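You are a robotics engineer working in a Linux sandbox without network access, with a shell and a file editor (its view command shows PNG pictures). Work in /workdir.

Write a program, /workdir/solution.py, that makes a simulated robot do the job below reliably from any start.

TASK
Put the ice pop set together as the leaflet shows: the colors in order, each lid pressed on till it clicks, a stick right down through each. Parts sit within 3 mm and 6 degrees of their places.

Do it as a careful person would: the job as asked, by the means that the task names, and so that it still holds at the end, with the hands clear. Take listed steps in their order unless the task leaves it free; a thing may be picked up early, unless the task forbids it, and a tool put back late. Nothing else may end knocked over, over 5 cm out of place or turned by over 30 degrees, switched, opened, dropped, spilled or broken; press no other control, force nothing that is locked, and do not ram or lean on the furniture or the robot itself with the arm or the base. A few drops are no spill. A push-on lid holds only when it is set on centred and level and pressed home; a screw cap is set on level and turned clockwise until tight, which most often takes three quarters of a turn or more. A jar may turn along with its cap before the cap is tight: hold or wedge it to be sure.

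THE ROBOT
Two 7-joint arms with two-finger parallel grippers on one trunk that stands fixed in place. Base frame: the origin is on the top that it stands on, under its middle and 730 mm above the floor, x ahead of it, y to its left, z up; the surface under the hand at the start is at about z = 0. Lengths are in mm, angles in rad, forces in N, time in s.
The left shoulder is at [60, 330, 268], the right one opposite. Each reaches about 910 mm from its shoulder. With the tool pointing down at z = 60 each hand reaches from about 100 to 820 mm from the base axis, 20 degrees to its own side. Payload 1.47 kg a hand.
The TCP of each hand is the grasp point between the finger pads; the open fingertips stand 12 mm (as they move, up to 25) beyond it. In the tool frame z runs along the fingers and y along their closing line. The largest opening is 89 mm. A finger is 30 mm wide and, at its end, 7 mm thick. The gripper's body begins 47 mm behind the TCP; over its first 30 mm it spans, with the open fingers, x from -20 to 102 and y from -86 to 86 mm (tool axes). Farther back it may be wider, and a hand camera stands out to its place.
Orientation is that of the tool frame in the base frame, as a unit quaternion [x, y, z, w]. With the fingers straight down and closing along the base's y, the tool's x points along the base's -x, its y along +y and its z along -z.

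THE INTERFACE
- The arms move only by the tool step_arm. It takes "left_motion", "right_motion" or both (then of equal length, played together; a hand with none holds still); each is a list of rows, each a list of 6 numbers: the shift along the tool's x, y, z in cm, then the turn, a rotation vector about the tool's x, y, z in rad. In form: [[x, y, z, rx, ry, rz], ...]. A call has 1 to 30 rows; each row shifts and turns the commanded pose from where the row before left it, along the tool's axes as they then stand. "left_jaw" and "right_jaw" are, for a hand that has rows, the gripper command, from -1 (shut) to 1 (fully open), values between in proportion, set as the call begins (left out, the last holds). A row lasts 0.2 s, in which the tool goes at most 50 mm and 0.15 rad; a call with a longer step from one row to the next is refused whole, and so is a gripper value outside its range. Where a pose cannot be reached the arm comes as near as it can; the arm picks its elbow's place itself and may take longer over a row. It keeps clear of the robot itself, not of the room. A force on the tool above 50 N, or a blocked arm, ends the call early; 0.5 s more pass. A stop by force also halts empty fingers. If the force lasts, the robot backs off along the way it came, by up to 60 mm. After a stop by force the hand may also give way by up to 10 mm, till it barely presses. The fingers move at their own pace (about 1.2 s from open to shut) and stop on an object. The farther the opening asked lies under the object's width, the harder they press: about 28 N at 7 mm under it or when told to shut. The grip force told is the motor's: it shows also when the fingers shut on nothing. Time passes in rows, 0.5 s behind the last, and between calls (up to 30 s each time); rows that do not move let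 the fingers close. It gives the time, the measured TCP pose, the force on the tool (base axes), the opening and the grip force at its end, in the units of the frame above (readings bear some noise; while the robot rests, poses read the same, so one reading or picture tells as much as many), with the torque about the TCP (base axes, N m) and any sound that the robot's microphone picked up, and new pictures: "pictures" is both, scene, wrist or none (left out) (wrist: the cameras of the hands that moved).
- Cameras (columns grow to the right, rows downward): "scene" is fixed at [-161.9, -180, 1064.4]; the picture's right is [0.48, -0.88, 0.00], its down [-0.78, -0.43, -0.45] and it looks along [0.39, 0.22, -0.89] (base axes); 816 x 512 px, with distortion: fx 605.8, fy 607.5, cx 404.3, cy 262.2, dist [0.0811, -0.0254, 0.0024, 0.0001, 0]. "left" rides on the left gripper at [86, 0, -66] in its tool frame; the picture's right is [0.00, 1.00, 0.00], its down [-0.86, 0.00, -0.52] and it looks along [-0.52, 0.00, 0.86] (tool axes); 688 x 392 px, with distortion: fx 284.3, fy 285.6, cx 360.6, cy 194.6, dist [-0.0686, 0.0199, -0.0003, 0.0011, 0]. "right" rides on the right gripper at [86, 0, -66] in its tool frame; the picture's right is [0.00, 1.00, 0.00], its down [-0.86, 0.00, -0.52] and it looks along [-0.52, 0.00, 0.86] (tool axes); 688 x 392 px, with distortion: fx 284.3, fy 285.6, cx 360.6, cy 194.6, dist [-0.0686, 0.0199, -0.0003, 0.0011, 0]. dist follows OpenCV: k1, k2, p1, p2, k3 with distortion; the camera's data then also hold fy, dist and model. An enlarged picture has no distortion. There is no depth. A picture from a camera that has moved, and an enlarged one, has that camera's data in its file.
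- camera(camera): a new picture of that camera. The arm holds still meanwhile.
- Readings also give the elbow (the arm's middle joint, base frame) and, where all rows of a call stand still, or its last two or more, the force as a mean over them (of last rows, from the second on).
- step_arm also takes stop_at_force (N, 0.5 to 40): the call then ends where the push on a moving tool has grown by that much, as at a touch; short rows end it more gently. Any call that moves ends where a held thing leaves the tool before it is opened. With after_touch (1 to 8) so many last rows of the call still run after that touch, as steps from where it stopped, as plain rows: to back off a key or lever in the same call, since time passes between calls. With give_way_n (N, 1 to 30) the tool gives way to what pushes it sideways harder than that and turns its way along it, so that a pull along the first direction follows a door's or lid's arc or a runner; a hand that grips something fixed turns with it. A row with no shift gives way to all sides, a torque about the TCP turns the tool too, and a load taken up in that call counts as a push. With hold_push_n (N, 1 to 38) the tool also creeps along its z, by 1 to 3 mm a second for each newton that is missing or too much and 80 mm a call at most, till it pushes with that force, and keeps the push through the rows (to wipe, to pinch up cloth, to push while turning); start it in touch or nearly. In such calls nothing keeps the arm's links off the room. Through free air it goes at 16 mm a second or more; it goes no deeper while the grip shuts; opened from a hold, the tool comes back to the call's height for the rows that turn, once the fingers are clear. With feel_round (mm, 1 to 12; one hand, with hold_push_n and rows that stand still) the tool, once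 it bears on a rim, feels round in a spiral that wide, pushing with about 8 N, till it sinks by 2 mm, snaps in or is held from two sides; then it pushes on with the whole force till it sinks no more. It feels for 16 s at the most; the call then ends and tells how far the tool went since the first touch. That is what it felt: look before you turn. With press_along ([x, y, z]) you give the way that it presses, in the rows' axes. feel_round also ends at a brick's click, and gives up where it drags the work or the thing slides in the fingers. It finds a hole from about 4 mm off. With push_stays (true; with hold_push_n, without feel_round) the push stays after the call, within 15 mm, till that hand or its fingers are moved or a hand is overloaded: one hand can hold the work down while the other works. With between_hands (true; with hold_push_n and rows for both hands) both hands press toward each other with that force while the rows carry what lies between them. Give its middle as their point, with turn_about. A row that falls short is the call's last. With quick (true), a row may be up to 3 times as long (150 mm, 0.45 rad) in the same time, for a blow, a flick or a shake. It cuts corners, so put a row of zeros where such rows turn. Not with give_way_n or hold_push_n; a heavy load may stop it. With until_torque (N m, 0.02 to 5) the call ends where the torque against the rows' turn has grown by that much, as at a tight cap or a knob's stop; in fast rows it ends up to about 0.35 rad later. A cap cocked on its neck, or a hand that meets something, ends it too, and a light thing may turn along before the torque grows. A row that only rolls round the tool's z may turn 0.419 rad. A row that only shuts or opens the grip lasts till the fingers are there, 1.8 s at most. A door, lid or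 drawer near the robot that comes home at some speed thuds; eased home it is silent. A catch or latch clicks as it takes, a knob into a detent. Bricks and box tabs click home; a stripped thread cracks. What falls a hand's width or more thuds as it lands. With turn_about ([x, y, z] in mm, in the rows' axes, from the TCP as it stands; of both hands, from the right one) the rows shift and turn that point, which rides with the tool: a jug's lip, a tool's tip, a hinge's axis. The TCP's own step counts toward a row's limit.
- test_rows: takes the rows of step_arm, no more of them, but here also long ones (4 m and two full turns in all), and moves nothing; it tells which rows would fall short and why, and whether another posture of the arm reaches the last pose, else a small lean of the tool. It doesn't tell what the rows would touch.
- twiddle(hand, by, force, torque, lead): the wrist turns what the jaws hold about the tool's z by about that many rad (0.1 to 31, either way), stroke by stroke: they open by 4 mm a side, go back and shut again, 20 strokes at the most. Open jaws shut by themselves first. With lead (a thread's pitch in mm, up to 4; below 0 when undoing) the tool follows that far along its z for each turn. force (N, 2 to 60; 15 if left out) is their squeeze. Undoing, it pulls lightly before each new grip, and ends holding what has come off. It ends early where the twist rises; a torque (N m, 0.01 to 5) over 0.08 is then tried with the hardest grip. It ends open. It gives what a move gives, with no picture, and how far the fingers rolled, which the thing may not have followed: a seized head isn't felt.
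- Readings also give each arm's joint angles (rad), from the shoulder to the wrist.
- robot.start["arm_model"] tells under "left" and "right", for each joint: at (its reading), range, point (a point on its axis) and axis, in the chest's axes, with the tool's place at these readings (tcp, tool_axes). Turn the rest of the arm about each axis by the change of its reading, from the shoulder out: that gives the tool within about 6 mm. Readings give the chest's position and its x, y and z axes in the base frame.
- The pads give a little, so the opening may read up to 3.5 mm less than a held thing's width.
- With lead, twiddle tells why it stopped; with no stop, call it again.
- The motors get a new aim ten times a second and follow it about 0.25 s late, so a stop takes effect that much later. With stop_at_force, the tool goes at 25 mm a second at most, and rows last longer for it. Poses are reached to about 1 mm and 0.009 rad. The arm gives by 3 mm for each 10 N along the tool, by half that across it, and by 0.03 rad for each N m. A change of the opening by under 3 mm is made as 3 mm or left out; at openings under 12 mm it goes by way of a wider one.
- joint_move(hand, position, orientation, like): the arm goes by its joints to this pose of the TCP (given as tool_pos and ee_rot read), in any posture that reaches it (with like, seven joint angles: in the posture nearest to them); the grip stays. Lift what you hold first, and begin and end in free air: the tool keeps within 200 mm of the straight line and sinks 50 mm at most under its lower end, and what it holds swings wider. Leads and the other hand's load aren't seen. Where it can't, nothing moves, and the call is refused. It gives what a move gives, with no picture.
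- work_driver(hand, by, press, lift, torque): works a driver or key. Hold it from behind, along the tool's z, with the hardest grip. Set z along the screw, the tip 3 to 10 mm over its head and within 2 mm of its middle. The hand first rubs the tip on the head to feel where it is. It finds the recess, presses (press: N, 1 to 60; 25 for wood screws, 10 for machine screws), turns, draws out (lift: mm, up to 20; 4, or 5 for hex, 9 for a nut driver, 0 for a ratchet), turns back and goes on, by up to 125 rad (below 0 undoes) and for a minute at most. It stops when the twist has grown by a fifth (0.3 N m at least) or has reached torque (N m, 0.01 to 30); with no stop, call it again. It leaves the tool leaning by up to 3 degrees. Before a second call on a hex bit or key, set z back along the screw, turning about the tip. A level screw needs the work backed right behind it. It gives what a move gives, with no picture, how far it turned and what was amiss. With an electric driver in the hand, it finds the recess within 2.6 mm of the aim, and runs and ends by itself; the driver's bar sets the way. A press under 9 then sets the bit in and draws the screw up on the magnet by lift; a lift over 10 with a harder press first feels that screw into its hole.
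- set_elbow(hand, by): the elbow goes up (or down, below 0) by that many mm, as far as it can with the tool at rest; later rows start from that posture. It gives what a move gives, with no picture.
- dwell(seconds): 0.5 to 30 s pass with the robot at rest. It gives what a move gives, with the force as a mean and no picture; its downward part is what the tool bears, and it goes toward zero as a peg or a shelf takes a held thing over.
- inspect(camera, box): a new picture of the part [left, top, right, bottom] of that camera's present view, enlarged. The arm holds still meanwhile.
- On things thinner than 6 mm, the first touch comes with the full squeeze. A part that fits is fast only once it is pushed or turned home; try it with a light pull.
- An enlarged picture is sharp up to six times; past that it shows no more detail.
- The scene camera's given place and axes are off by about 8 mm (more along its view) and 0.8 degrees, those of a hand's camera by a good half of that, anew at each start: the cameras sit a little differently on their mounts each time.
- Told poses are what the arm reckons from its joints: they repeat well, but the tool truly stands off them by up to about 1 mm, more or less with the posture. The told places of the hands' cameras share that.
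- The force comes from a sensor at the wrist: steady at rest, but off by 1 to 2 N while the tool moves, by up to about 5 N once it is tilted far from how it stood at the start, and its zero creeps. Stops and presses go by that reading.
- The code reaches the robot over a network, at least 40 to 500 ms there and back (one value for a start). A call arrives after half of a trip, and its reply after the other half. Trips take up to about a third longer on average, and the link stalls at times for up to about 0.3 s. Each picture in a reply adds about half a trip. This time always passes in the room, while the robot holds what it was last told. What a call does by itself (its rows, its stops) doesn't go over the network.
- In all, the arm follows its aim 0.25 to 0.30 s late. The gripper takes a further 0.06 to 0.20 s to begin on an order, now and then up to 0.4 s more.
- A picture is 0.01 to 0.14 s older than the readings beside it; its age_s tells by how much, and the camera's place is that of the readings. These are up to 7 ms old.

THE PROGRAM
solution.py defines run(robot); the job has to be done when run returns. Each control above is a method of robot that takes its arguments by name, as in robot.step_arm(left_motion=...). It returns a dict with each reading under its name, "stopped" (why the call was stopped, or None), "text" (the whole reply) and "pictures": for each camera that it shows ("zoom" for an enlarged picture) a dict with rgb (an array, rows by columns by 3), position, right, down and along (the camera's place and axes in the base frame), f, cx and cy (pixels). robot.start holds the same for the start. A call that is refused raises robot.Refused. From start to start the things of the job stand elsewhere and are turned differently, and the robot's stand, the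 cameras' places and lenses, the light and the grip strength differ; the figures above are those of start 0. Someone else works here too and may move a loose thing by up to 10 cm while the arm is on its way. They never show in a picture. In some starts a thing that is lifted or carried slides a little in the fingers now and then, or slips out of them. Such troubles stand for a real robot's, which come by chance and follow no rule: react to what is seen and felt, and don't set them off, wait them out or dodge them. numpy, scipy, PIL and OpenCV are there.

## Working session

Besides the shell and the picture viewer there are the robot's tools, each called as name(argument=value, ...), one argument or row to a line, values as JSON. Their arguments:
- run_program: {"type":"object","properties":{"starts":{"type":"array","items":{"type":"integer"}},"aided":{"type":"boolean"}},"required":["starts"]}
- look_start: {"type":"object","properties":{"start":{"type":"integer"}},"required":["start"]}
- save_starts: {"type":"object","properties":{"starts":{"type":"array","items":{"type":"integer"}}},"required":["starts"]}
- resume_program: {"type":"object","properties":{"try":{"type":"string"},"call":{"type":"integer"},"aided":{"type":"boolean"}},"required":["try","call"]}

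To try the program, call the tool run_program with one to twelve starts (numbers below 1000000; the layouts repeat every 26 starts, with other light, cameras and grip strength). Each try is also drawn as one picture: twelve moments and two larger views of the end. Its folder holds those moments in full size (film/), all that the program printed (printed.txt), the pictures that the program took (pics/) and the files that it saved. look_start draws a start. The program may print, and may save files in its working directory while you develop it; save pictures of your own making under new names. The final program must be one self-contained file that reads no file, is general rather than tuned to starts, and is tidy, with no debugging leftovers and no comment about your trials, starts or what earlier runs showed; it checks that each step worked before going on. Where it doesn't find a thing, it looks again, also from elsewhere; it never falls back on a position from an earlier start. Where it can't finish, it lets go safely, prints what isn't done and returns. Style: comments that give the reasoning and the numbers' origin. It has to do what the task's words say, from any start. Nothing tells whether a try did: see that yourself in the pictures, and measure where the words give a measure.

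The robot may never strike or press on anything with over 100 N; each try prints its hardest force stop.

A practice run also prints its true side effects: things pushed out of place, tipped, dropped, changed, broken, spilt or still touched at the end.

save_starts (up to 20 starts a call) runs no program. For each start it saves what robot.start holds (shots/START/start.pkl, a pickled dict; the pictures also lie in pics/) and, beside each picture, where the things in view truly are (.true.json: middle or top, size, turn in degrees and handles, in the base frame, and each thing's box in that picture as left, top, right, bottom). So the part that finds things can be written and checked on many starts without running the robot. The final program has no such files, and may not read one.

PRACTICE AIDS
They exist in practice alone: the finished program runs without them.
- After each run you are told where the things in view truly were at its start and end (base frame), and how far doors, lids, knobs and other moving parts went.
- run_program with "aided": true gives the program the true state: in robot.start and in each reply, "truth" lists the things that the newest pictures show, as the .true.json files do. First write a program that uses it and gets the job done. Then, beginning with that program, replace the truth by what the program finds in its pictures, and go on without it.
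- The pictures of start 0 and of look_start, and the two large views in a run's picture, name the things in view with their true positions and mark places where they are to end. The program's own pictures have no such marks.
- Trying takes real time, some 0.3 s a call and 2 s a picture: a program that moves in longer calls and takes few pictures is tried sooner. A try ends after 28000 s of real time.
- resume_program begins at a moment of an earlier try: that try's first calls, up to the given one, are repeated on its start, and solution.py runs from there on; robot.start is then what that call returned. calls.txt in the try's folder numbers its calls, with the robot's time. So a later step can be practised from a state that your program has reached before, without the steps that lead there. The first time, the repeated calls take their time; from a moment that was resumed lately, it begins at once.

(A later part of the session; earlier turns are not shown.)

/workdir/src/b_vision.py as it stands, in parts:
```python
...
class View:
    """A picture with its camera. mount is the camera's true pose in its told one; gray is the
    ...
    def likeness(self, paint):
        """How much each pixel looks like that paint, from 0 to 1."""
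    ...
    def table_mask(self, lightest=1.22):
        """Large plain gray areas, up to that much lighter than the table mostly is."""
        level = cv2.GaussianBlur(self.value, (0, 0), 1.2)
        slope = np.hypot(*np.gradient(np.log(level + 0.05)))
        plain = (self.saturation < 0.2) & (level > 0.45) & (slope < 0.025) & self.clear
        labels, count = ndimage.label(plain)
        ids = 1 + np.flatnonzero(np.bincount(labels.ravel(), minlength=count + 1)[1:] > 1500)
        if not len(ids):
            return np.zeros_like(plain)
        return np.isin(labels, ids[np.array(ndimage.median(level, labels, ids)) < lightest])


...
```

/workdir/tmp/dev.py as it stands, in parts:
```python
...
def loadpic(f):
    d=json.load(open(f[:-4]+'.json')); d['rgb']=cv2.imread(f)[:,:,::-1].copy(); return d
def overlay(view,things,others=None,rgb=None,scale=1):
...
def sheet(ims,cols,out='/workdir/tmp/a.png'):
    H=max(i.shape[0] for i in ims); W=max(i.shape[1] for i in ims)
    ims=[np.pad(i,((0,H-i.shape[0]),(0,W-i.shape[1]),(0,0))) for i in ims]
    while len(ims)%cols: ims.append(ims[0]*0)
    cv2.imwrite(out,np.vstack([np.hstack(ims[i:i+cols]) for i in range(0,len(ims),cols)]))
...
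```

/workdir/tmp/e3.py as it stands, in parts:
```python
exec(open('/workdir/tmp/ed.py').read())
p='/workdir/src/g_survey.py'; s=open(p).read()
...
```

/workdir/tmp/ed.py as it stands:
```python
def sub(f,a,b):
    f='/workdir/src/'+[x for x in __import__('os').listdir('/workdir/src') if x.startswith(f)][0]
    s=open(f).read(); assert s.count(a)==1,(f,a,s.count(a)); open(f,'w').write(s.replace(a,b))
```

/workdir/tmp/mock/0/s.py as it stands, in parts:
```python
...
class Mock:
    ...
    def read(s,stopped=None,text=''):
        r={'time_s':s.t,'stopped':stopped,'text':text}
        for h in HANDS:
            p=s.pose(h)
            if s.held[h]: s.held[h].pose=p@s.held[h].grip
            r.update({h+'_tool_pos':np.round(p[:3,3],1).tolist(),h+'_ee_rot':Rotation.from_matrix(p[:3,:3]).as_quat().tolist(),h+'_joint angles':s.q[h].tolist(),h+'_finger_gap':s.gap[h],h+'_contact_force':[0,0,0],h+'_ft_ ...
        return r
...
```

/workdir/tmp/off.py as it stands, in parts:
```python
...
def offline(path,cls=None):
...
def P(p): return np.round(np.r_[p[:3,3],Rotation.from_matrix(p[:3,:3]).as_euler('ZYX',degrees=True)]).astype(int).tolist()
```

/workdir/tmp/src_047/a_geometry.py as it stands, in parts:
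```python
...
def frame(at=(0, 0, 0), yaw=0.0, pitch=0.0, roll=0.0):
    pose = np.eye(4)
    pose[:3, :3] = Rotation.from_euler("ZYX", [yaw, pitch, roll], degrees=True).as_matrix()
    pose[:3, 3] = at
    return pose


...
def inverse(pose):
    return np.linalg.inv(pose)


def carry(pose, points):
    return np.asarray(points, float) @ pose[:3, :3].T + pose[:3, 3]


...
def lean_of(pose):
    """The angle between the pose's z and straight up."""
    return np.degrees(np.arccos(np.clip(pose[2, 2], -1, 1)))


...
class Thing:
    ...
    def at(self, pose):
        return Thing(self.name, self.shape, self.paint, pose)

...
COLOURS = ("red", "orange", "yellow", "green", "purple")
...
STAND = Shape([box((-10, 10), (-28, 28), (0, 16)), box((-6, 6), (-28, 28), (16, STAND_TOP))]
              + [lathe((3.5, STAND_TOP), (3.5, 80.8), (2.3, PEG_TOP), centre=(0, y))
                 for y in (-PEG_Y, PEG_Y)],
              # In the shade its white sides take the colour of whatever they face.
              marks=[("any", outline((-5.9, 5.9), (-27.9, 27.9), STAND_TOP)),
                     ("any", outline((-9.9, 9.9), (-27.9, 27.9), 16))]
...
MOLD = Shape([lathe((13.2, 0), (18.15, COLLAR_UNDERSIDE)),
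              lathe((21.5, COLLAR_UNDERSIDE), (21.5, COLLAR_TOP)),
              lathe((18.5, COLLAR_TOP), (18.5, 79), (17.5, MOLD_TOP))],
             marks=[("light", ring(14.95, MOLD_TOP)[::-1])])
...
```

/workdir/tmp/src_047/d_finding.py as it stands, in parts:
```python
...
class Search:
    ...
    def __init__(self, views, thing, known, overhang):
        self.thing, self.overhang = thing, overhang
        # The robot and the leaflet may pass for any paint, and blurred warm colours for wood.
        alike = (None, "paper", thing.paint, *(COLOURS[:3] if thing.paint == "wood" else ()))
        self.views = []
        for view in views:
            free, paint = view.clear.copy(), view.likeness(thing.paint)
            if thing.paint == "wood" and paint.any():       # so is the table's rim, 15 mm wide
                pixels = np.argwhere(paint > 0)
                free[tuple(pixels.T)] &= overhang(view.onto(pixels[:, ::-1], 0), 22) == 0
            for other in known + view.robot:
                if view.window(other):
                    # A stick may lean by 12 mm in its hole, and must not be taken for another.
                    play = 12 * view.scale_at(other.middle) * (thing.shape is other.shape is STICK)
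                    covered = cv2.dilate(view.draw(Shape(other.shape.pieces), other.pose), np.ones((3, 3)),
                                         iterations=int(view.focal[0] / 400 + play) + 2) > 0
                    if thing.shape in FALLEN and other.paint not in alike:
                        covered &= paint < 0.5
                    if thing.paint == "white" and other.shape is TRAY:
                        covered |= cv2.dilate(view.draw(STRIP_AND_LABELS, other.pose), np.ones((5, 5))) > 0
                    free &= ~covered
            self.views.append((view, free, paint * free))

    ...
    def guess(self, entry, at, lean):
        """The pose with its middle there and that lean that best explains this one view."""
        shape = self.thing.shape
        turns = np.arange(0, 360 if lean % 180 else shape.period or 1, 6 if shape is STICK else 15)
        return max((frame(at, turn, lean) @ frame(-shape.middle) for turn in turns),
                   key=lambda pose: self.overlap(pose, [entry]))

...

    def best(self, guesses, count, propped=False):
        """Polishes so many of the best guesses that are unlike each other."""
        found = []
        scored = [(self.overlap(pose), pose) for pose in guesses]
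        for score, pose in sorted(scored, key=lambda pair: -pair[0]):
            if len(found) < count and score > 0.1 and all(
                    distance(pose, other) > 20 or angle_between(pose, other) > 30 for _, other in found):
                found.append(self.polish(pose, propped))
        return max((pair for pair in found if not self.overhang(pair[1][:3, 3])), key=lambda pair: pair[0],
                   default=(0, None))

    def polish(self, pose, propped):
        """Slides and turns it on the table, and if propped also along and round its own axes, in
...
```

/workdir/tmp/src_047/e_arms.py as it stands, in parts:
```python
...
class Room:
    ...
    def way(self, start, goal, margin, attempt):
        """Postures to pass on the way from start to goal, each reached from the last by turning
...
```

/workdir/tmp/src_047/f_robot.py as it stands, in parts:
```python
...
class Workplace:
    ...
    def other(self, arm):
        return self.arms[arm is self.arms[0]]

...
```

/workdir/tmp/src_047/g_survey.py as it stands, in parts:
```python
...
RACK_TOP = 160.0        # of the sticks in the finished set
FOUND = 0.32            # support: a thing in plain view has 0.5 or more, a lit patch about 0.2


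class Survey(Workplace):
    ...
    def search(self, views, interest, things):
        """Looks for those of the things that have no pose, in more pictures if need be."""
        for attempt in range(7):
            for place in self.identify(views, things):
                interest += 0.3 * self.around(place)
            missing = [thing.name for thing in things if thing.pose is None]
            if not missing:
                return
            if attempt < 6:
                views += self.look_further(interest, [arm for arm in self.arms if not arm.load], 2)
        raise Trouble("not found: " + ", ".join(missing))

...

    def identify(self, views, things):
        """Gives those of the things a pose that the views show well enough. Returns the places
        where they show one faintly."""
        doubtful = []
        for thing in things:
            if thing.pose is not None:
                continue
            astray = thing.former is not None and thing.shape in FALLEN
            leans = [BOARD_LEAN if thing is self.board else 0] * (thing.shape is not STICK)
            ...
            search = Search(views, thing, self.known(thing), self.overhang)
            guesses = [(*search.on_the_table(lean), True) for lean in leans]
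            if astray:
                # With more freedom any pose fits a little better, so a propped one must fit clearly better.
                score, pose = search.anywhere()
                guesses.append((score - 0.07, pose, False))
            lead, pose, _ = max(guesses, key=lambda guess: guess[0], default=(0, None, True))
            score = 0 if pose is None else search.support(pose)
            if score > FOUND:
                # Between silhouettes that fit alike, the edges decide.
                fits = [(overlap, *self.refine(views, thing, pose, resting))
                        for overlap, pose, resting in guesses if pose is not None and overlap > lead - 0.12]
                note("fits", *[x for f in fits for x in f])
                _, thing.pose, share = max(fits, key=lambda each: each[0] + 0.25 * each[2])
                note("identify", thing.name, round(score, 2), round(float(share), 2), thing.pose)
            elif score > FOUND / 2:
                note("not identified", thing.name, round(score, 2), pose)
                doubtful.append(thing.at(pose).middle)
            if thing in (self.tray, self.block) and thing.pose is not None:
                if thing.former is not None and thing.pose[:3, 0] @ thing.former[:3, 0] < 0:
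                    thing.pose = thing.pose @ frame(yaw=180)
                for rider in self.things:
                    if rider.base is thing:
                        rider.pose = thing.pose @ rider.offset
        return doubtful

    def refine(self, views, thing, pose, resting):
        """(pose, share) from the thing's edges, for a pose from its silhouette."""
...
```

```bash
cd /workdir && cat tmp/off.py tmp/simplan.py tmp/sm.py; ls runs/048_start67 | head -40; grep -v '^   #\|fit picture\|vantage\|test_rows' runs/048_start67/log.txt | cut -c1-260 | sed -n 20,75p
```

```text
# offline workplace from a checkpoint
exec(open('/workdir/tmp/dev.py').read())
def offline(path,cls=None):
    S=pickle.load(open(path,'rb'))
    class R:
        class Refused(Exception): pass
        start=dict(S['start'])
    R.start.update(S['readings'])
    w=(cls or Assembly)(R); w.sides=S['sides']
    for t,(n,p,s) in zip(w.things,S['things']): t.pose,t.seated=p,s
    for t,(b,f) in zip(w.things,S.get('more',[])): t.base,t.former=b and w.things[b],f
    w.stands=[w.things[k] for k in S['stands']]; w.floor=85
    d=os.path.dirname(path)
    for a,m in zip(w.arms,S['mounts']):
        a.mount=m; a.view=View(loadpic(sorted(glob.glob(d+'/pics/*_%s.png'%a.hand))[-1]),m,10)
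    return w
def P(p): return np.round(np.r_[p[:3,3],Rotation.from_matrix(p[:3,:3]).as_euler('ZYX',degrees=True)]).astype(int).tolist()
# plays the planner through a job, without the robot; simplan.py CP [seed...]
exec(open('/workdir/tmp/off.py').read())
def short(n): n=n.split(); return n[0][0]+n[1][0].upper() if len(n)>1 else n[0][2]
def teleport(w,arm,pose,gap=None):
    j=arm.kinematics.solve(pose)[0][0]; w.readings[arm.hand+'_joint angles']=j.tolist(); w.readings[arm.hand+'_tool_pos']=pose[:3,3].tolist(); w.readings[arm.hand+'_ee_rot']=Rotation.from_matrix(pose[:3,:3]).as_quat().tolist()
    if gap is not None: w.readings[arm.hand+'_finger_gap']=gap
def kinematic(w):
    def turn_joints(arm,pose,like):
        teleport(w,arm,pose); w.readings[arm.hand+'_joint angles']=like.tolist()
        if arm.load: arm.load.pose=pose@arm.load.grip
        return True
    w.turn_joints=turn_joints
def do_move(w,part,plan,travel):
    arm=plan.arm; g=plan.grip; part.pose=plan.start
    if travel:
        tips=lowest_point(plan.pick,g.width); hover=max(part.shape.top(part.pose)+36-tips,CRUISE+10-tips); up=way_up(plan.pick,g.slant)
        w.readings[arm.hand+'_finger_gap']=g.opening
        w.go(arm,shifted(plan.pick,hover*up)); teleport(w,arm,shifted(plan.pick,CRUISE*up),g.width)
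        part.grip=inverse(plan.pick)@part.pose; arm.load=part
        try: w.go(arm,shifted(plan.place,plan.seat.rise*UP))
        except Blocked: arm.load=None; part.pose=plan.start; raise
        arm.load=None
    part.pose=plan.seat.pose; part.seated=bool(plan.seat.supports); part.base=None
    if travel: teleport(w,arm,shifted(plan.place,max(max(part.shape.top(part.pose)+35,CRUISE+10)-lowest_point(plan.place,g.width+10),0)*UP))
def play(w,travel=True,until=None):
    out=[]; kinematic(w); w.stands.sort(key=lambda stand: carry(inverse(w.tray.pose), stand.middle)[0]); worst=0
    for n in range(45):
        to_do=w.still_to_do()
        if not to_do or (until and until.seated): break
        t=time.time()
        try: part,plan=w.next_move(to_do)
        except Trouble as e: out.append('FAIL %s %s'%(e,P(to_do[0][0].pose))); break
        worst=max(worst,time.time()-t)
        out.append('%s%s%s%s'%(short(part.name),'<>'[plan.arm.hand=='right'],plan.grip.tilt or '','~'*(not plan.seat.supports)))
        try: do_move(w,part,plan,travel)
        except Blocked as e: out.append('[%s]'%e); w.failed.append((plan.arm,plan.pick))
    else: out.append('LOOP')
    return ' '.join(out)+' (%.0fs)'%worst
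if __name__=='__main__':
    for r in sys.argv[1:]:
        w=offline(sorted(glob.glob('/workdir/runs/%s/cp_*'%r))[0]); print(r,play(w),flush=True)
# compact summary of runs: sm.py RUNPREFIX
import sys,glob,re
for d in sorted(sum((glob.glob('/workdir/runs/%s*'%a) for a in sys.argv[1:]),[])):
    L=open(d+'/log.txt').read().split('\n'); out=[]; cur=None; n=0; low=[]
    for l in L:
        m=re.match(r'   #(\d+)',l)
        if m: n=int(m.group(1))
        if l.startswith('PLAN'):
            m=re.match(r'PLAN (.*) (left|right) tilt (\S+) width (\S+) cost (\S+) (relay)?',l); nm=m.group(1).split(); nm=nm[0][0]+nm[1][0].upper() if len(nm)>1 else nm[0][2]
            out.append(' %s%s%s%s'%(nm,'<' if m.group(2)=='left' else '>',m.group(3) if m.group(3)!='0' else '','~' if m.group(6) else ''))
        elif l.startswith('TROUBLE'): out.append(' [#%d %s]'%(n,l[8:].replace('the ','').replace('in place ','').replace('does not go into its place','misfit').replace('is not where it was','missing').replace('slipped out of hand','DROP')[:70]))
        elif 'REFUSED' in l: out.append('!')
        elif l.startswith('test_rows') and 'every row' not in l: out.append('?')
        elif l.startswith('measure'):
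            m=re.match(r'measure (.*) share (\S+)',l)
            if 0.25<float(m.group(2))<0.55: low.append('#%d %s %s'%(n,m.group(1),m.group(2)))
        elif l.startswith('calibrate'): out.append(' cal:'+' '.join(l.split(' [')[0].split()[-3:]))
        elif l.startswith('identify'):
            m=re.match(r'identify (.*) (\S+) (\S+) \[',l)
            if float(m.group(2))<0.5: low.append('id %s %s/%s'%m.groups())
        elif l.startswith('CHECKPOINT') and 'survey' in l: out.append(' survey#%d'%n)
        elif l.startswith(('SEEN','NUDGE')): out.append('\n  '+l)
        elif re.match(r'[<\w>.]*(Error|Trouble|Missing|Blocked|Dropped|Misfit|Refused)',l): out.append('\n  END #%d %s'%(n,l[:150]))
    cp=[l for l in L if l.startswith('CHECKPOINT')]
    print(d.split('/')[-1]+':',''.join(out)); 
    if low: print('  low:','; '.join(low[:14]))
    if cp: print('  ',' '.join(cp[-1].split()[-4:]))
calls.txt
cases
cp_064.pkl
cp_091.pkl
cp_140.pkl
cp_175.pkl
cp_216.pkl
cp_258.pkl
cp_303.pkl
cp_346.pkl
cp_388.pkl
cp_431.pkl
cp_455.pkl
cp_487.pkl
cp_520.pkl
cp_546.pkl
cp_587.pkl
cp_617.pkl
cp_648.pkl
cp_686.pkl
cp_712.pkl
film
film.png
fits
log.txt
pics
printed.txt
solution.py
survey.pkl
identify red lid 0.66 0.40 [300.9, -230.3, 0.0, -0.0, -0.0, 0.0]
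fits 0.55 [135.4, -435.4, 0.0, 0.0, -0.0, 0.0] 0.35
identify orange lid 0.51 0.35 [135.4, -435.4, 0.0, 0.0, -0.0, 0.0]
fits 0.62 [324.7, -323.2, 0.0, 0.0, -0.0, 0.0] 0.26
identify yellow lid 0.60 0.26 [324.7, -323.2, 0.0, 0.0, -0.0, 0.0]
fits 0.70 [169.2, -112.9, 0.0, 0.0, 0.0, 0.0] 0.36
identify green lid 0.68 0.36 [169.2, -112.9, 0.0, 0.0, 0.0, 0.0]
fits 0.58 [175.4, -316.7, 0.0, -0.0, -0.0, 0.0] 0.28
identify purple lid 0.57 0.28 [175.4, -316.7, 0.0, -0.0, -0.0, 0.0]
fits 0.69 [504.2, 350.5, -0.0, 26.0, -0.0, -0.0] 0.37
identify stand 0.68 0.37 [504.2, 350.5, -0.0, 26.0, -0.0, -0.0]
fits 0.61 [161.4, -1.8, 0.0, -163.0, 0.0, 0.0] 0.43
identify stand 0.58 0.43 [161.4, -1.8, 0.0, -163.0, 0.0, 0.0]
calibrate right rack plate 4 0.98 [434.3, 109.0, 0.3, 85.7, -0.1, -0.0] [4.7, -0.1, 1.7, -0.0, 0.3, 0.4]
calibrate left rack plate 4 0.99 [433.2, 108.7, 0.3, 85.6, -0.1, -0.0] [-1.7, 3.5, 4.4, 0.1, -0.5, 0.1]
fits 0.70 [533.3, 49.6, 0.1, -2.2, 30.0, 0.0] 0.48
identify leaflet 0.68 0.48 [533.3, 49.6, 0.1, -2.2, 30.0, 0.0]
fits 0.81 [293.1, 57.0, -0.0, -84.8, -0.0, 0.0] 0.45
identify tray 0.80 0.45 [293.1, 57.0, -0.0, -84.8, -0.0, 0.0]
fits 0.69 [444.3, -173.4, 0.0, 73.5, -0.0, 0.0] 0.41
identify stick block 0.68 0.41 [444.3, -173.4, 0.0, 73.5, -0.0, 0.0]
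fits 0.71 [434.1, 109.6, -0.0, 86.0, -0.0, -0.0] 0.45
identify rack plate 0.70 0.45 [434.1, 109.6, -0.0, 86.0, -0.0, -0.0]
fits 0.84 [163.3, 228.0, -0.0, -0.0, 0.0, 0.0] 0.62
identify red mold 0.83 0.62 [163.3, 228.0, -0.0, -0.0, 0.0, 0.0]
fits 0.43 [437.6, -216.8, 0.0, 0.0, 0.0, 0.0] 0.13
identify orange mold 0.42 0.13 [437.6, -216.8, 0.0, 0.0, 0.0, 0.0]
fits 0.78 [372.3, 339.8, -0.0, -0.0, -0.0, 0.0] 0.44
identify yellow mold 0.76 0.44 [372.3, 339.8, -0.0, -0.0, -0.0, 0.0]
fits 0.77 [298.8, 271.9, -0.0, 0.0, -0.0, 0.0] 0.61
identify green mold 0.75 0.61 [298.8, 271.9, -0.0, 0.0, -0.0, 0.0]
fits 0.78 [388.3, 470.6, 0.0, -0.0, -0.0, -0.0] 0.47
identify purple mold 0.77 0.47 [388.3, 470.6, 0.0, -0.0, -0.0, -0.0]
fits 0.80 [302.0, -221.0, -0.0, -0.0, -0.0, 0.0] 0.57
identify red lid 0.79 0.57 [302.0, -221.0, -0.0, -0.0, -0.0, 0.0]
fits 0.82 [137.9, -422.0, -0.0, 0.0, 0.0, 0.0] 0.55
identify orange lid 0.80 0.55 [137.9, -422.0, -0.0, 0.0, 0.0, 0.0]
fits 0.80 [326.8, -313.9, -0.0, -0.0, 0.0, 0.0] 0.54
identify yellow lid 0.80 0.54 [326.8, -313.9, -0.0, -0.0, 0.0, 0.0]
fits 0.82 [171.5, -104.9, -0.0, -0.0, -0.0, -0.0] 0.49
identify green lid 0.81 0.49 [171.5, -104.9, -0.0, -0.0, -0.0, -0.0]
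fits 0.77 [177.8, -305.8, -0.0, 0.0, -0.0, 0.0] 0.50
identify purple lid 0.76 0.50 [177.8, -305.8, -0.0, 0.0, -0.0, 0.0]
fits 0.80 [503.0, 354.9, 0.0, 25.6, 0.0, -0.0] 0.38
identify stand 0.79 0.38 [503.0, 354.9, 0.0, 25.6, 0.0, -0.0]
fits 0.71 [164.2, 4.8, -0.0, -164.6, -0.0, -0.0] 0.45
identify stand 0.69 0.45 [164.2, 4.8, -0.0, -164.6, -0.0, -0.0]
CHECKPOINT 64 survey t 143.2 cpu 67
PLAN stand left tilt 0 width 12 cost 7.36  [503.0, 354.9, 66.9, 115.6, 0.0, -180.0] [280.5, 194.4, 70.9, 5.2, -0.0, 180.0]
measure stand share 0.90 pose [500.2, 355.9, 0.0, 25.3, 0.0, 0.0] change [-2.0, 2.1, 0.0, -0.3, -0.0, 0.0]
measure stand share 0.89 pose [500.3, 355.8, -0.0, 25.3, 0.0, 0.0] change [-2.0, 2.0, -0.0, -0.3, 0.0, 0.0]
measure stand share 0.89 pose [500.4, 356.2, 0.1, 25.3, 0.0, 0.0] change [0.2, 0.2, 0.1, -0.0, 0.0, 0.0]
measure stand share 0.89 pose [500.4, 356.2, 0.1, 25.3, 0.0, 0.0] change [0.2, 0.2, 0.1, -0.0, 0.0, 0.0]
measure tray share 1.00 pose [291.4, 55.3, -0.0, -85.1, -0.0, 0.0] change [1.5, -1.1, -0.0, -0.4, 0.0, 0.0]
measure stand share 0.90 pose [314.1, 197.0, 96.6, -85.2, 0.2, -0.5] change [0.1, 0.2, -3.7, -0.2, -0.4, 0.0]
measure stand share 0.92 pose [313.5, 197.0, 95.1, -85.2, 0.2, 0.1] change [1.3, 0.2, -5.2, -0.2, 0.2, -0.0]
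```

```bash
cd /workdir && grep -v '^   #\|fit picture\|vantage\|test_rows' runs/048_start67/log.txt | cut -c1-240 | sed -n 84,112p; cat tmp/dev.py; cat tmp/idstat.py
```

```text
measure stand share 0.90 pose [164.0, 3.6, 0.1, -164.2, 0.0, 0.0] change [0.0, -0.2, 0.1, -0.1, 0.0, 0.0]
TROUBLE the stand slipped out of the hand
fits 0.79 [228.5, 81.3, 11.2, 55.0, 85.6, 180.0] 0.55 0.73 [227.6, 79.3, 19.0, 145.6, 82.3, -90.4] 0.60
identify stand 0.77 0.55 [228.5, 81.3, 11.2, 55.0, 85.6, 180.0]
not identified stand 0.25 [207.5, 66.0, 226.7, -35.6, -1.8, 174.3]
CHECKPOINT 140 stand t 294.3 cpu 85
PLAN stand left tilt 45 width 56 cost 22.44 relay [197.3, 36.6, 27.8, 55.0, -45.0, 180.0] [160.7, 90.0, 53.1, -0.0, 49.4, 180.0]
measure stand share 0.43 pose [226.8, 78.6, 11.2, 56.0, 85.6, 180.0] change [3.2, 1.4, 0.0, 1.0, 0.0, 0.0]
measure stand share 0.41 pose [226.7, 78.5, 11.2, 55.8, 85.6, 180.0] change [3.3, 1.1, 0.0, 0.8, 0.0, 0.0]
measure stand share 0.37 pose [227.4, 78.3, 11.3, 56.5, 85.6, 180.0] change [-0.1, 1.3, 0.1, 0.5, 0.0, -0.0]
measure stand share 0.38 pose [227.5, 78.2, 11.3, 56.2, 85.6, 180.0] change [-0.0, 1.1, 0.1, 0.2, 0.0, 0.0]
TROUBLE the stand is not where it was
fits 0.80 [226.8, 77.9, 11.2, 54.6, 85.6, -180.0] 0.59 0.73 [227.1, 77.8, 15.5, 94.6, 82.2, -140.1] 0.63
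identify stand 0.78 0.59 [226.8, 77.9, 11.2, 54.6, 85.6, -180.0]
not identified stand 0.21 [194.2, 17.5, 54.3, 19.1, 38.2, -23.9]
CHECKPOINT 175 stand t 352.6 cpu 96
PLAN stand left tilt 45 width 56 cost 21.03 relay [195.2, 33.5, 27.8, 54.6, -45.0, -180.0] [160.7, 60.0, 53.1, -0.0, 49.4, 180.0]
measure stand share 0.44 pose [226.2, 78.7, 11.3, 55.9, 85.6, -180.0] change [-0.3, 0.8, 0.1, 1.3, 0.0, -0.0]
measure stand share 0.44 pose [226.3, 78.6, 11.3, 55.8, 85.6, -180.0] change [-0.2, 0.7, 0.1, 1.2, 0.0, 0.0]
measure stand share 0.37 pose [227.5, 78.1, 11.3, 56.2, 85.6, -180.0] change [-0.2, 1.7, 0.1, 0.3, 0.0, -0.0]
measure stand share 0.37 pose [227.5, 78.1, 11.4, 56.0, 85.6, -180.0] change [-0.2, 1.5, 0.2, 0.1, 0.0, 0.0]
TROUBLE the stand is not where it was
fits 0.79 [227.0, 78.4, 11.2, 55.1, 85.6, 180.0] 0.49 0.75 [224.5, 74.3, 37.9, 60.2, 65.0, -174.6] 0.65
identify stand 0.77 0.49 [227.0, 78.4, 11.2, 55.1, 85.6, 180.0]
not identified stand 0.25 [193.5, 59.1, 97.0, -33.9, 17.0, -5.2]
CHECKPOINT 216 stand t 428.9 cpu 110
PLAN stand left tilt 45 width 56 cost 21.74 relay [195.8, 33.7, 27.8, 55.1, -45.0, 180.0] [160.7, 60.0, 53.1, -0.0, 49.4, 180.0]
measure stand share 0.42 pose [226.6, 78.5, 11.3, 55.7, 85.6, 180.0] change [0.2, 0.3, 0.1, 0.6, 0.0, 0.0]
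measure stand share 0.43 pose [226.6, 78.5, 11.3, 55.6, 85.6, 180.0] change [0.2, 0.3, 0.1, 0.5, 0.0, 0.0]
import json,glob,pickle,time,sys,os
exec(''.join(open(f).read() for f in sorted(glob.glob('/workdir/src/[a-y]_*.py'))))
np.set_printoptions(precision=2,suppress=True,linewidth=170)
def keep(*a): pass
def loadpic(f):
    d=json.load(open(f[:-4]+'.json')); d['rgb']=cv2.imread(f)[:,:,::-1].copy(); return d
def overlay(view,things,others=None,rgb=None,scale=1):
    im=np.clip(view.rgb*view.gray,0,255).astype(np.uint8)[:,:,::-1].copy() if rgb is None else rgb[:,:,::-1].copy()
    im=cv2.resize(im,None,fx=scale,fy=scale,interpolation=cv2.INTER_CUBIC)
    for t in things:
        e=Edges(view,t,others or Solids([]))
        if not len(e.points): continue
        e.match(t.pose,3); m=e.misses(t.pose); p=view.project(carry(t.pose,e.points))
        for q,w,mm in zip(p,e.weight,m):
            cv2.circle(im,tuple(np.rint(((q+.5)*scale-.5)*16).astype(int)),12,(0,255,0) if w>.5 and abs(mm)<1 else ((0,255,255) if w>.5 else (255,0,255)),-1,cv2.LINE_AA,4)
    return im[::-1,::-1]
def sheet(ims,cols,out='/workdir/tmp/a.png'):
    H=max(i.shape[0] for i in ims); W=max(i.shape[1] for i in ims)
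    ims=[np.pad(i,((0,H-i.shape[0]),(0,W-i.shape[1]),(0,0))) for i in ims]
    while len(ims)%cols: ims.append(ims[0]*0)
    cv2.imwrite(out,np.vstack([np.hstack(ims[i:i+cols]) for i in range(0,len(ims),cols)]))
def p6(p): return np.r_[p[:3,3],Rotation.from_matrix(p[:3,:3]).as_euler('ZYX',degrees=True)]
def s6(p): return np.r_[p[:3,3],Rotation.from_matrix(p[:3,:3]).as_rotvec(degrees=True)]
def note(*a): pass
def mkthing(n,p):
    sh={'leaflet':(BOARD,'paper'),'tray':(TRAY,'teal'),'stick block':(BLOCK,'brown'),'rack plate':(PLATE,'white'),'stand':(STAND,'white'),'stick':(STICK,'wood')}.get(n) or ({'mold':MOLD,'lid':LID}[n.split()[1]],n.split()[0])
    return Thing(n,*sh,pose=p)
_J={}
def load_case(run,n):
    c=pickle.load(open(f'/workdir/runs/{run}/cases/{n:03d}.pkl','rb'))
    if run not in _J: _J[run]={f:json.load(open(f)) for f in glob.glob(f'/workdir/runs/{run}/pics/*zoom.json')}
    f=min(_J[run],key=lambda f:np.linalg.norm(np.array(_J[run][f]['position'])-c['told'][:3,3])+1e-4*abs(_J[run][f]['f']-c.get('f',0)))
    v=View(loadpic(f[:-5]+'.png'),c['mount'],c['gap'],c['gray'])
    return v,mkthing(*c['thing']),[mkthing(*o) for o in c['others']],c
import pickle,glob,re,numpy as np,collections
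L=pickle.load(open('tmp/lay.pkl','rb')); S=collections.defaultdict(list)
for d in sorted(glob.glob('runs/0[3-9]*')):
    try: T=open(d+'/log.txt').read().split('\n')
    except: continue
    n=int(d.split('start')[1]); lay=L.get(n%26); cal=0
    for l in T:
        if l.startswith('calibrate'): cal+=1
        if 'survey' in l and l.startswith('CHECK'): break
        m=re.match(r'identify (.*) (\S+) (\S+) \[(.*)\]',l)
        if m and cal>=2 and m.group(1) not in('leaflet','stick block'):
            nm=m.group(1); p=np.array(eval(m.group(4))[:2]); key={'tray':'drip tray','stand':'end stand','rack plate':'rack plate'}.get(nm) or nm.split()[0]+(' pop mold' if 'mold' in nm else ' mold lid')
            c=[np.linalg.norm(p-t['centre'][:2]) for t in lay if t['name']==key]
            S[nm.split()[-1]].append((float(m.group(2)),float(m.group(3)),round(min(c)) if c else -1,d[5:],nm))
        elif m and cal>=2: S[m.group(1)].append((float(m.group(2)),float(m.group(3)),-1,d[5:],''))
for k,v in S.items():
    print(k,len(v),'score pct',np.percentile([x[0] for x in v],[0,2,10,50]).round(2),'share',np.percentile([x[1] for x in v],[0,2,10,50]).round(2))
    print('   ',sorted(v,key=lambda x:x[0]+x[1])[:6]); print('   far',[x for x in v if x[2]>12][:6])
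```

```bash
cd /workdir && ls runs/048_start67/pics | sed -n 1,400p | grep png | tr '\n' ' ' | cut -c1-1500; cat > tmp/t67.py <<'E'
exec(open('/workdir/tmp/off.py').read())
d='/workdir/runs/048_start67/'
w=offline(d+'cp_140.pkl')
L,R=w.arms
wide=[View(loadpic(f),R.mount,10,arm=R) for f in sorted(glob.glob(d+'pics/1[34]*_right.png'))]
gray=View(loadpic(sorted(glob.glob(d+'pics/*_left.png'))[0]),L.mount,10).gray
zs=sorted(glob.glob(d+'pics/1[56]*_zoom.png')); print(zs)
zoom=[View(loadpic(f),L.mount,10,gray,arm=L) for f in zs[:4]]
s=[x for x in w.stands if lean_of(x.pose)>10][0]; print(P(s.pose),gray)
if __name__=='__main__':
    ims=[]
    for v in zoom:
        ims.append(overlay(v,[s])[::-1,::-1]); ims.append(cv2.cvtColor((v.likeness('white')*255).astype(np.uint8),cv2.COLOR_GRAY2BGR))
    sheet(ims,2)
E
python tmp/t67.py
```

```text
000_left.png 000_right.png 000_scene.png 002_left.png 005_right.png 012_left.png 016_left.png 019_left.png 023_left.png 033_right.png 037_right.png 041_right.png 045_right.png 049_zoom.png 052_zoom.png 056_zoom.png 060_zoom.png 070_zoom.png 074_zoom.png 077_zoom.png 081_zoom.png 086_zoom.png 092_zoom.png 099_zoom.png 102_zoom.png 112_zoom.png 116_zoom.png 121_zoom.png 138_right.png 142_right.png 146_right.png 156_zoom.png 159_zoom.png 163_zoom.png 167_zoom.png 173_zoom.png 178_zoom.png 185_left.png 188_left.png 191_left.png 195_zoom.png 199_zoom.png 202_zoom.png 205_zoom.png 211_zoom.png 215_zoom.png 225_right.png 228_right.png 236_left.png 239_zoom.png 242_zoom.png 245_zoom.png 250_zoom.png 255_zoom.png 260_zoom.png 269_right.png 273_right.png 280_left.png 283_zoom.png 288_zoom.png 291_zoom.png 295_zoom.png 300_zoom.png 303_zoom.png 307_zoom.png 317_right.png 320_right.png 328_left.png 331_zoom.png 335_zoom.png 338_zoom.png 343_zoom.png 348_zoom.png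 353_zoom.png 363_right.png 366_right.png 373_left.png 376_zoom.png 381_zoom.png 384_zoom.png 388_zoom.png 393_zoom.png 397_zoom.png 407_right.png 410_right.png 417_left.png 420_zoom.png 425_zoom.png 428_zoom.png 432_zoom.png 437_zoom.png 442_zoom.png 452_right.png 455_right.png 462_left.png 465_zoom.png 469_zoom.png 473_zoom.png 477_zoom.png 481_zoom.png 485_zoom.png 493_zoom.png 502_zoom.png 510_zoom.png 514_zoom.png 522_zoom.png 526_zoom.png 535_zoom.png 544_zoom.png 548_zoom.png 555_zoom.png 558_zoom.png 561_zoom.png 569_zoom.
['/workdir/runs/048_start67/pics/156_zoom.png', '/workdir/runs/048_start67/pics/159_zoom.png', '/workdir/runs/048_start67/pics/163_zoom.png', '/workdir/runs/048_start67/pics/167_zoom.png']
[229, 81, 11, 55, 86, 180] [95.93 90.12 81.68]
```

View /workdir/tmp/a.png

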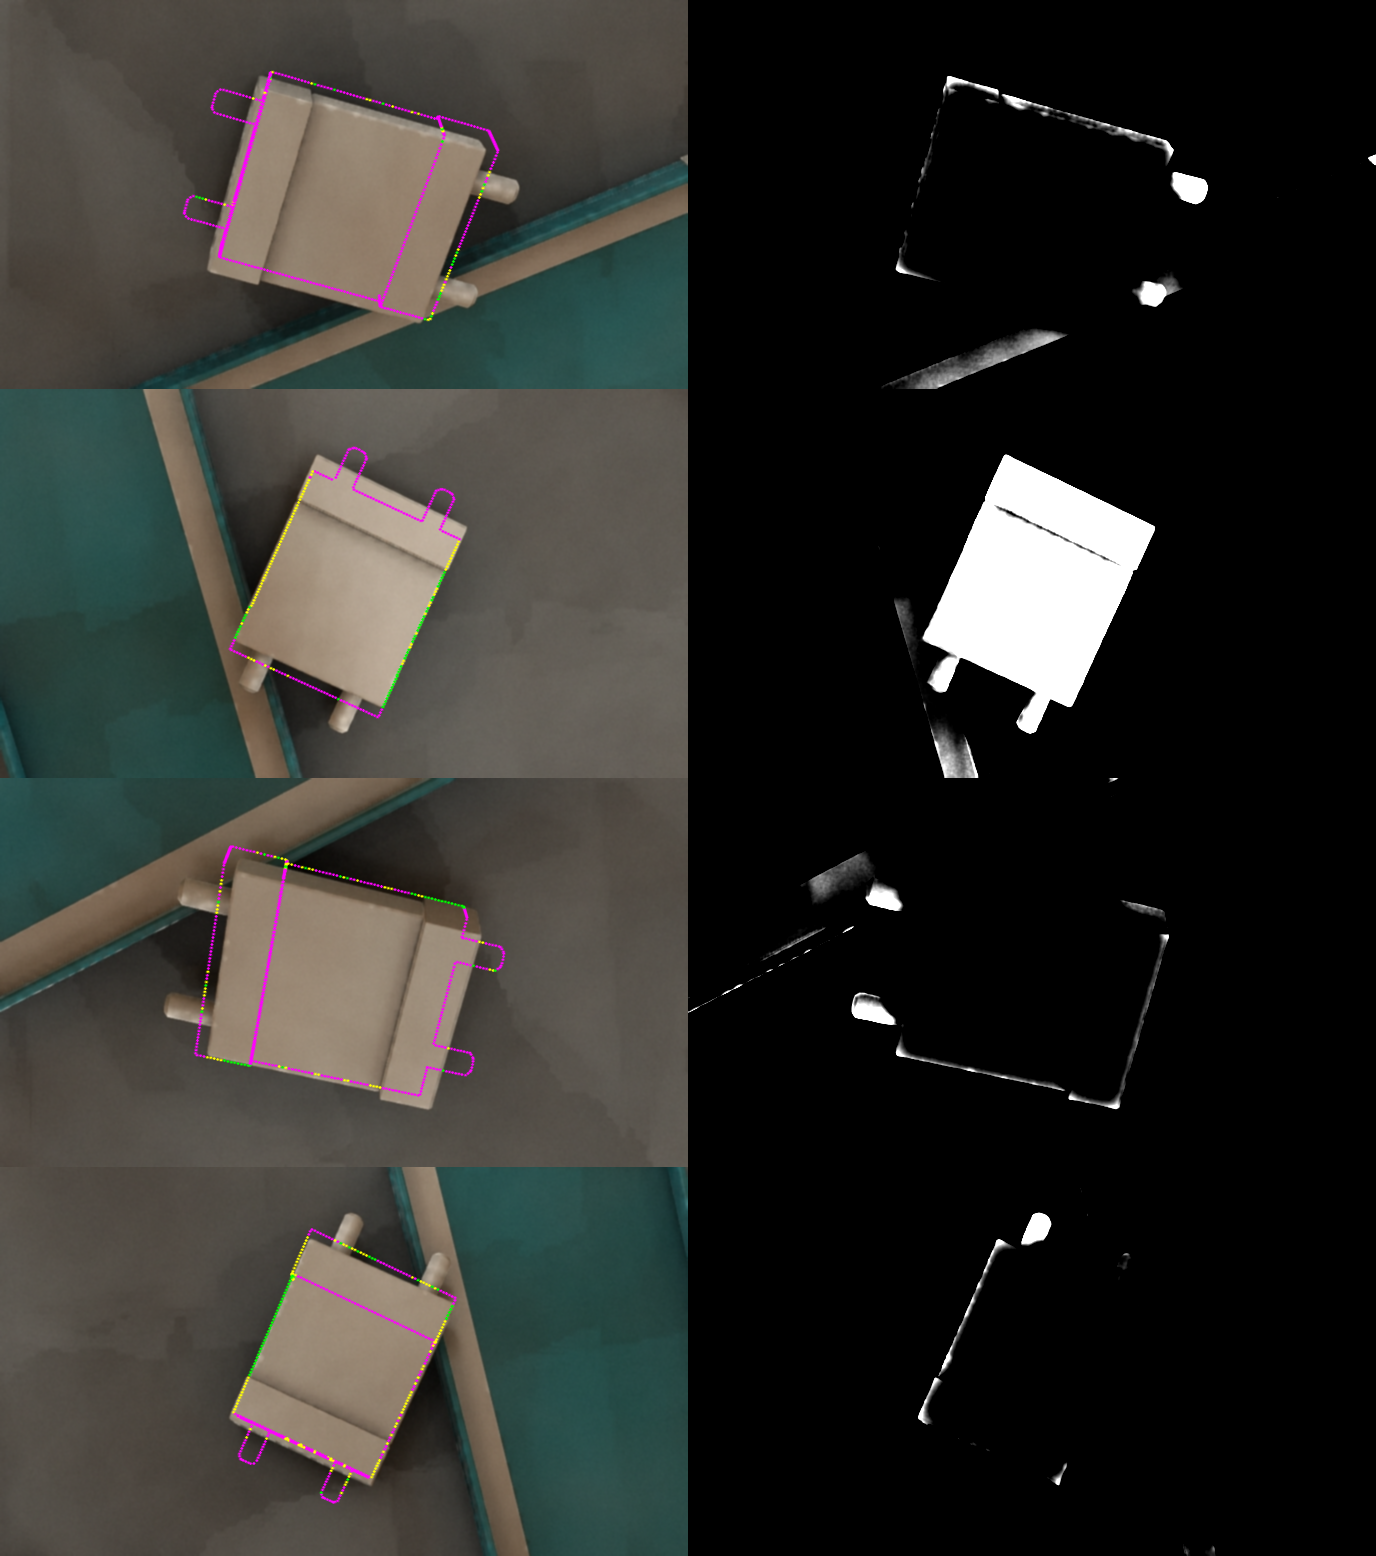

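```bash
cd /workdir && cp -r src tmp/src_048 && cat > tmp/e13.py <<'E'
exec(open('/workdir/tmp/ed.py').read())
sub('b','''        """Large plain gray areas, up to that much lighter than the table mostly is."""''',
'''        """Plain gray areas larger than a stand's face, up to that much lighter than the table mostly is."""''')
sub('b','''        ids = 1 + np.flatnonzero(np.bincount(labels.ravel(), minlength=count + 1)[1:] > 1500)''',
'''        least = max(3500 * (self.focal[0] / self.eye[2]) ** 2, 1500)
        ids = 1 + np.flatnonzero(np.bincount(labels.ravel(), minlength=count + 1)[1:] > least)''')
sub('d','''        # The robot and the leaflet may pass for any paint, and blurred warm colours for wood.
        alike = (None, "paper", thing.paint, *(COLOURS[:3] if thing.paint == "wood" else ()))
''','''        # The robot and the leaflet may pass for any paint, and wood and warm colours for each other.
        alike = [None, "paper", thing.paint]
        alike += COLOURS[:3] * (thing.paint == "wood") + ("wood", "brown") * (thing.paint in COLOURS[:3])
''')
sub('d','''    def best(self, guesses, count, propped=False):''','''    def reversed(self, pose, propped):
        """(overlap, pose) for a lying part that points the other way."""
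        middle = frame(carry(pose, self.thing.shape.middle))
        return self.polish(middle @ frame(yaw=180) @ inverse(middle) @ pose, propped)

    def best(self, guesses, count, propped=False):''')
sub('g','''FOUND = 0.32            # support: a thing in plain view has 0.5 or more, a lit patch about 0.2
''','''FOUND = 0.32            # support: a thing in plain view has 0.5 or more, a lit patch about 0.2
SURE = 0.72             # support and share of the edge together; a look-alike gets up to 0.67
''')
sub('g','''            for place in self.identify(views, things):
''','''            # A thing in the shade never shows clearly, so less is asked once more has been seen.
            for place in self.identify(views, things, SURE - 0.06 * attempt):
''')
sub('g','''    def identify(self, views, things):''','''    def identify(self, views, things, sure=SURE):''')
sub('g','''            if score > FOUND:
                # Between silhouettes that fit alike, the edges decide.
                fits = [(overlap, *self.refine(views, thing, pose, resting))
                        for overlap, pose, resting in guesses if pose is not None and overlap > lead - 0.12]
                note("fits", *[x for f in fits for x in f])
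                _, thing.pose, share = max(fits, key=lambda each: each[0] + 0.25 * each[2])
                note("identify", thing.name, round(score, 2), round(float(share), 2), thing.pose)
            elif score > FOUND / 2:
                note("not identified", thing.name, round(score, 2), pose)
                doubtful.append(thing.at(pose).middle)
''','''            share = 0
            if score > FOUND:
                # Between silhouettes that fit alike, the edges decide.
                close = [guess for guess in guesses if guess[1] is not None and guess[0] > lead - 0.12]
                if thing.shape in (STAND, MOLD):
                    close += [(search.reversed(pose, not resting)[0] - 0.07 * (not resting), search.reversed(pose, not resting)[1], resting)
                              for _, pose, resting in close if 45 < lean_of(pose) < 135]
                fits = [(overlap, *self.refine(views, thing, pose, resting)) for overlap, pose, resting in close]
                note("fits", *[x for f in fits for x in f])
                _, pose, share = max(fits, key=lambda each: each[0] + 0.25 * each[2])
            if score > FOUND and score + share > sure:
                thing.pose = pose
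                note("identify", thing.name, round(score, 2), round(float(share), 2), thing.pose)
            elif score > FOUND / 2:
                note("not identified", thing.name, round(score, 2), pose)
                doubtful.append(thing.at(pose).middle)
''')
E
python tmp/e13.py; cat > tmp/t67b.py <<'E'
__name__='x'
exec(open('/workdir/tmp/t67.py').read())
def note(*a): print(*[P(x) if isinstance(x,np.ndarray) and x.shape==(4,4) else (round(float(x),2) if isinstance(x,(float,np.floating)) else x) for x in a])
print([round(v.focal[0]/v.eye[2],2) for v in wide+zoom])
rough=s.pose
for views in (wide,zoom):
    s.former=rough; s.pose=None; t=time.time(); w.identify(views,[s]); print('%.1fs'%(time.time()-t))
ims=[]
for v in zoom:
    ims.append(overlay(v,[s])[::-1,::-1]); ims.append(cv2.cvtColor((v.likeness('white')*255).astype(np.uint8),cv2.COLOR_GRAY2BGR))
sheet([cv2.resize(i,None,fx=.6,fy=.6) for i in ims],4)
E
python tmp/t67b.py
```

```text
['/workdir/runs/048_start67/pics/156_zoom.png', '/workdir/runs/048_start67/pics/159_zoom.png', '/workdir/runs/048_start67/pics/163_zoom.png', '/workdir/runs/048_start67/pics/167_zoom.png']
[229, 81, 11, 55, 86, 180] [95.93 90.12 81.68]
[np.float64(0.6), np.float64(0.6), np.float64(0.6), np.float64(3.37), np.float64(2.74), np.float64(3.39), np.float64(2.58)]
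fits 0.79 [229, 81, 11, 55, 86, 180] 0.55 0.74 [228, 79, 17, -145, 85, -21] 0.6 0.84 [191, 25, 19, -127, 85, 176] 0.82 0.78 [191, 24, 24, -130, 83, 173] 0.86
identify stand 0.77 0.82 [191, 25, 19, -127, 85, 176]
6.4s
fits 0.82 [188, 22, 13, 1, 82, -54] 0.89 0.77 [188, 22, 13, 1, 82, -54] 0.89 0.79 [227, 78, 11, 55, 86, 180] 0.39 0.72 [227, 77, 15, -40, 79, 85] 0.4
identify stand 0.8 0.89 [188, 22, 13, 1, 82, -54]
14.2s
```

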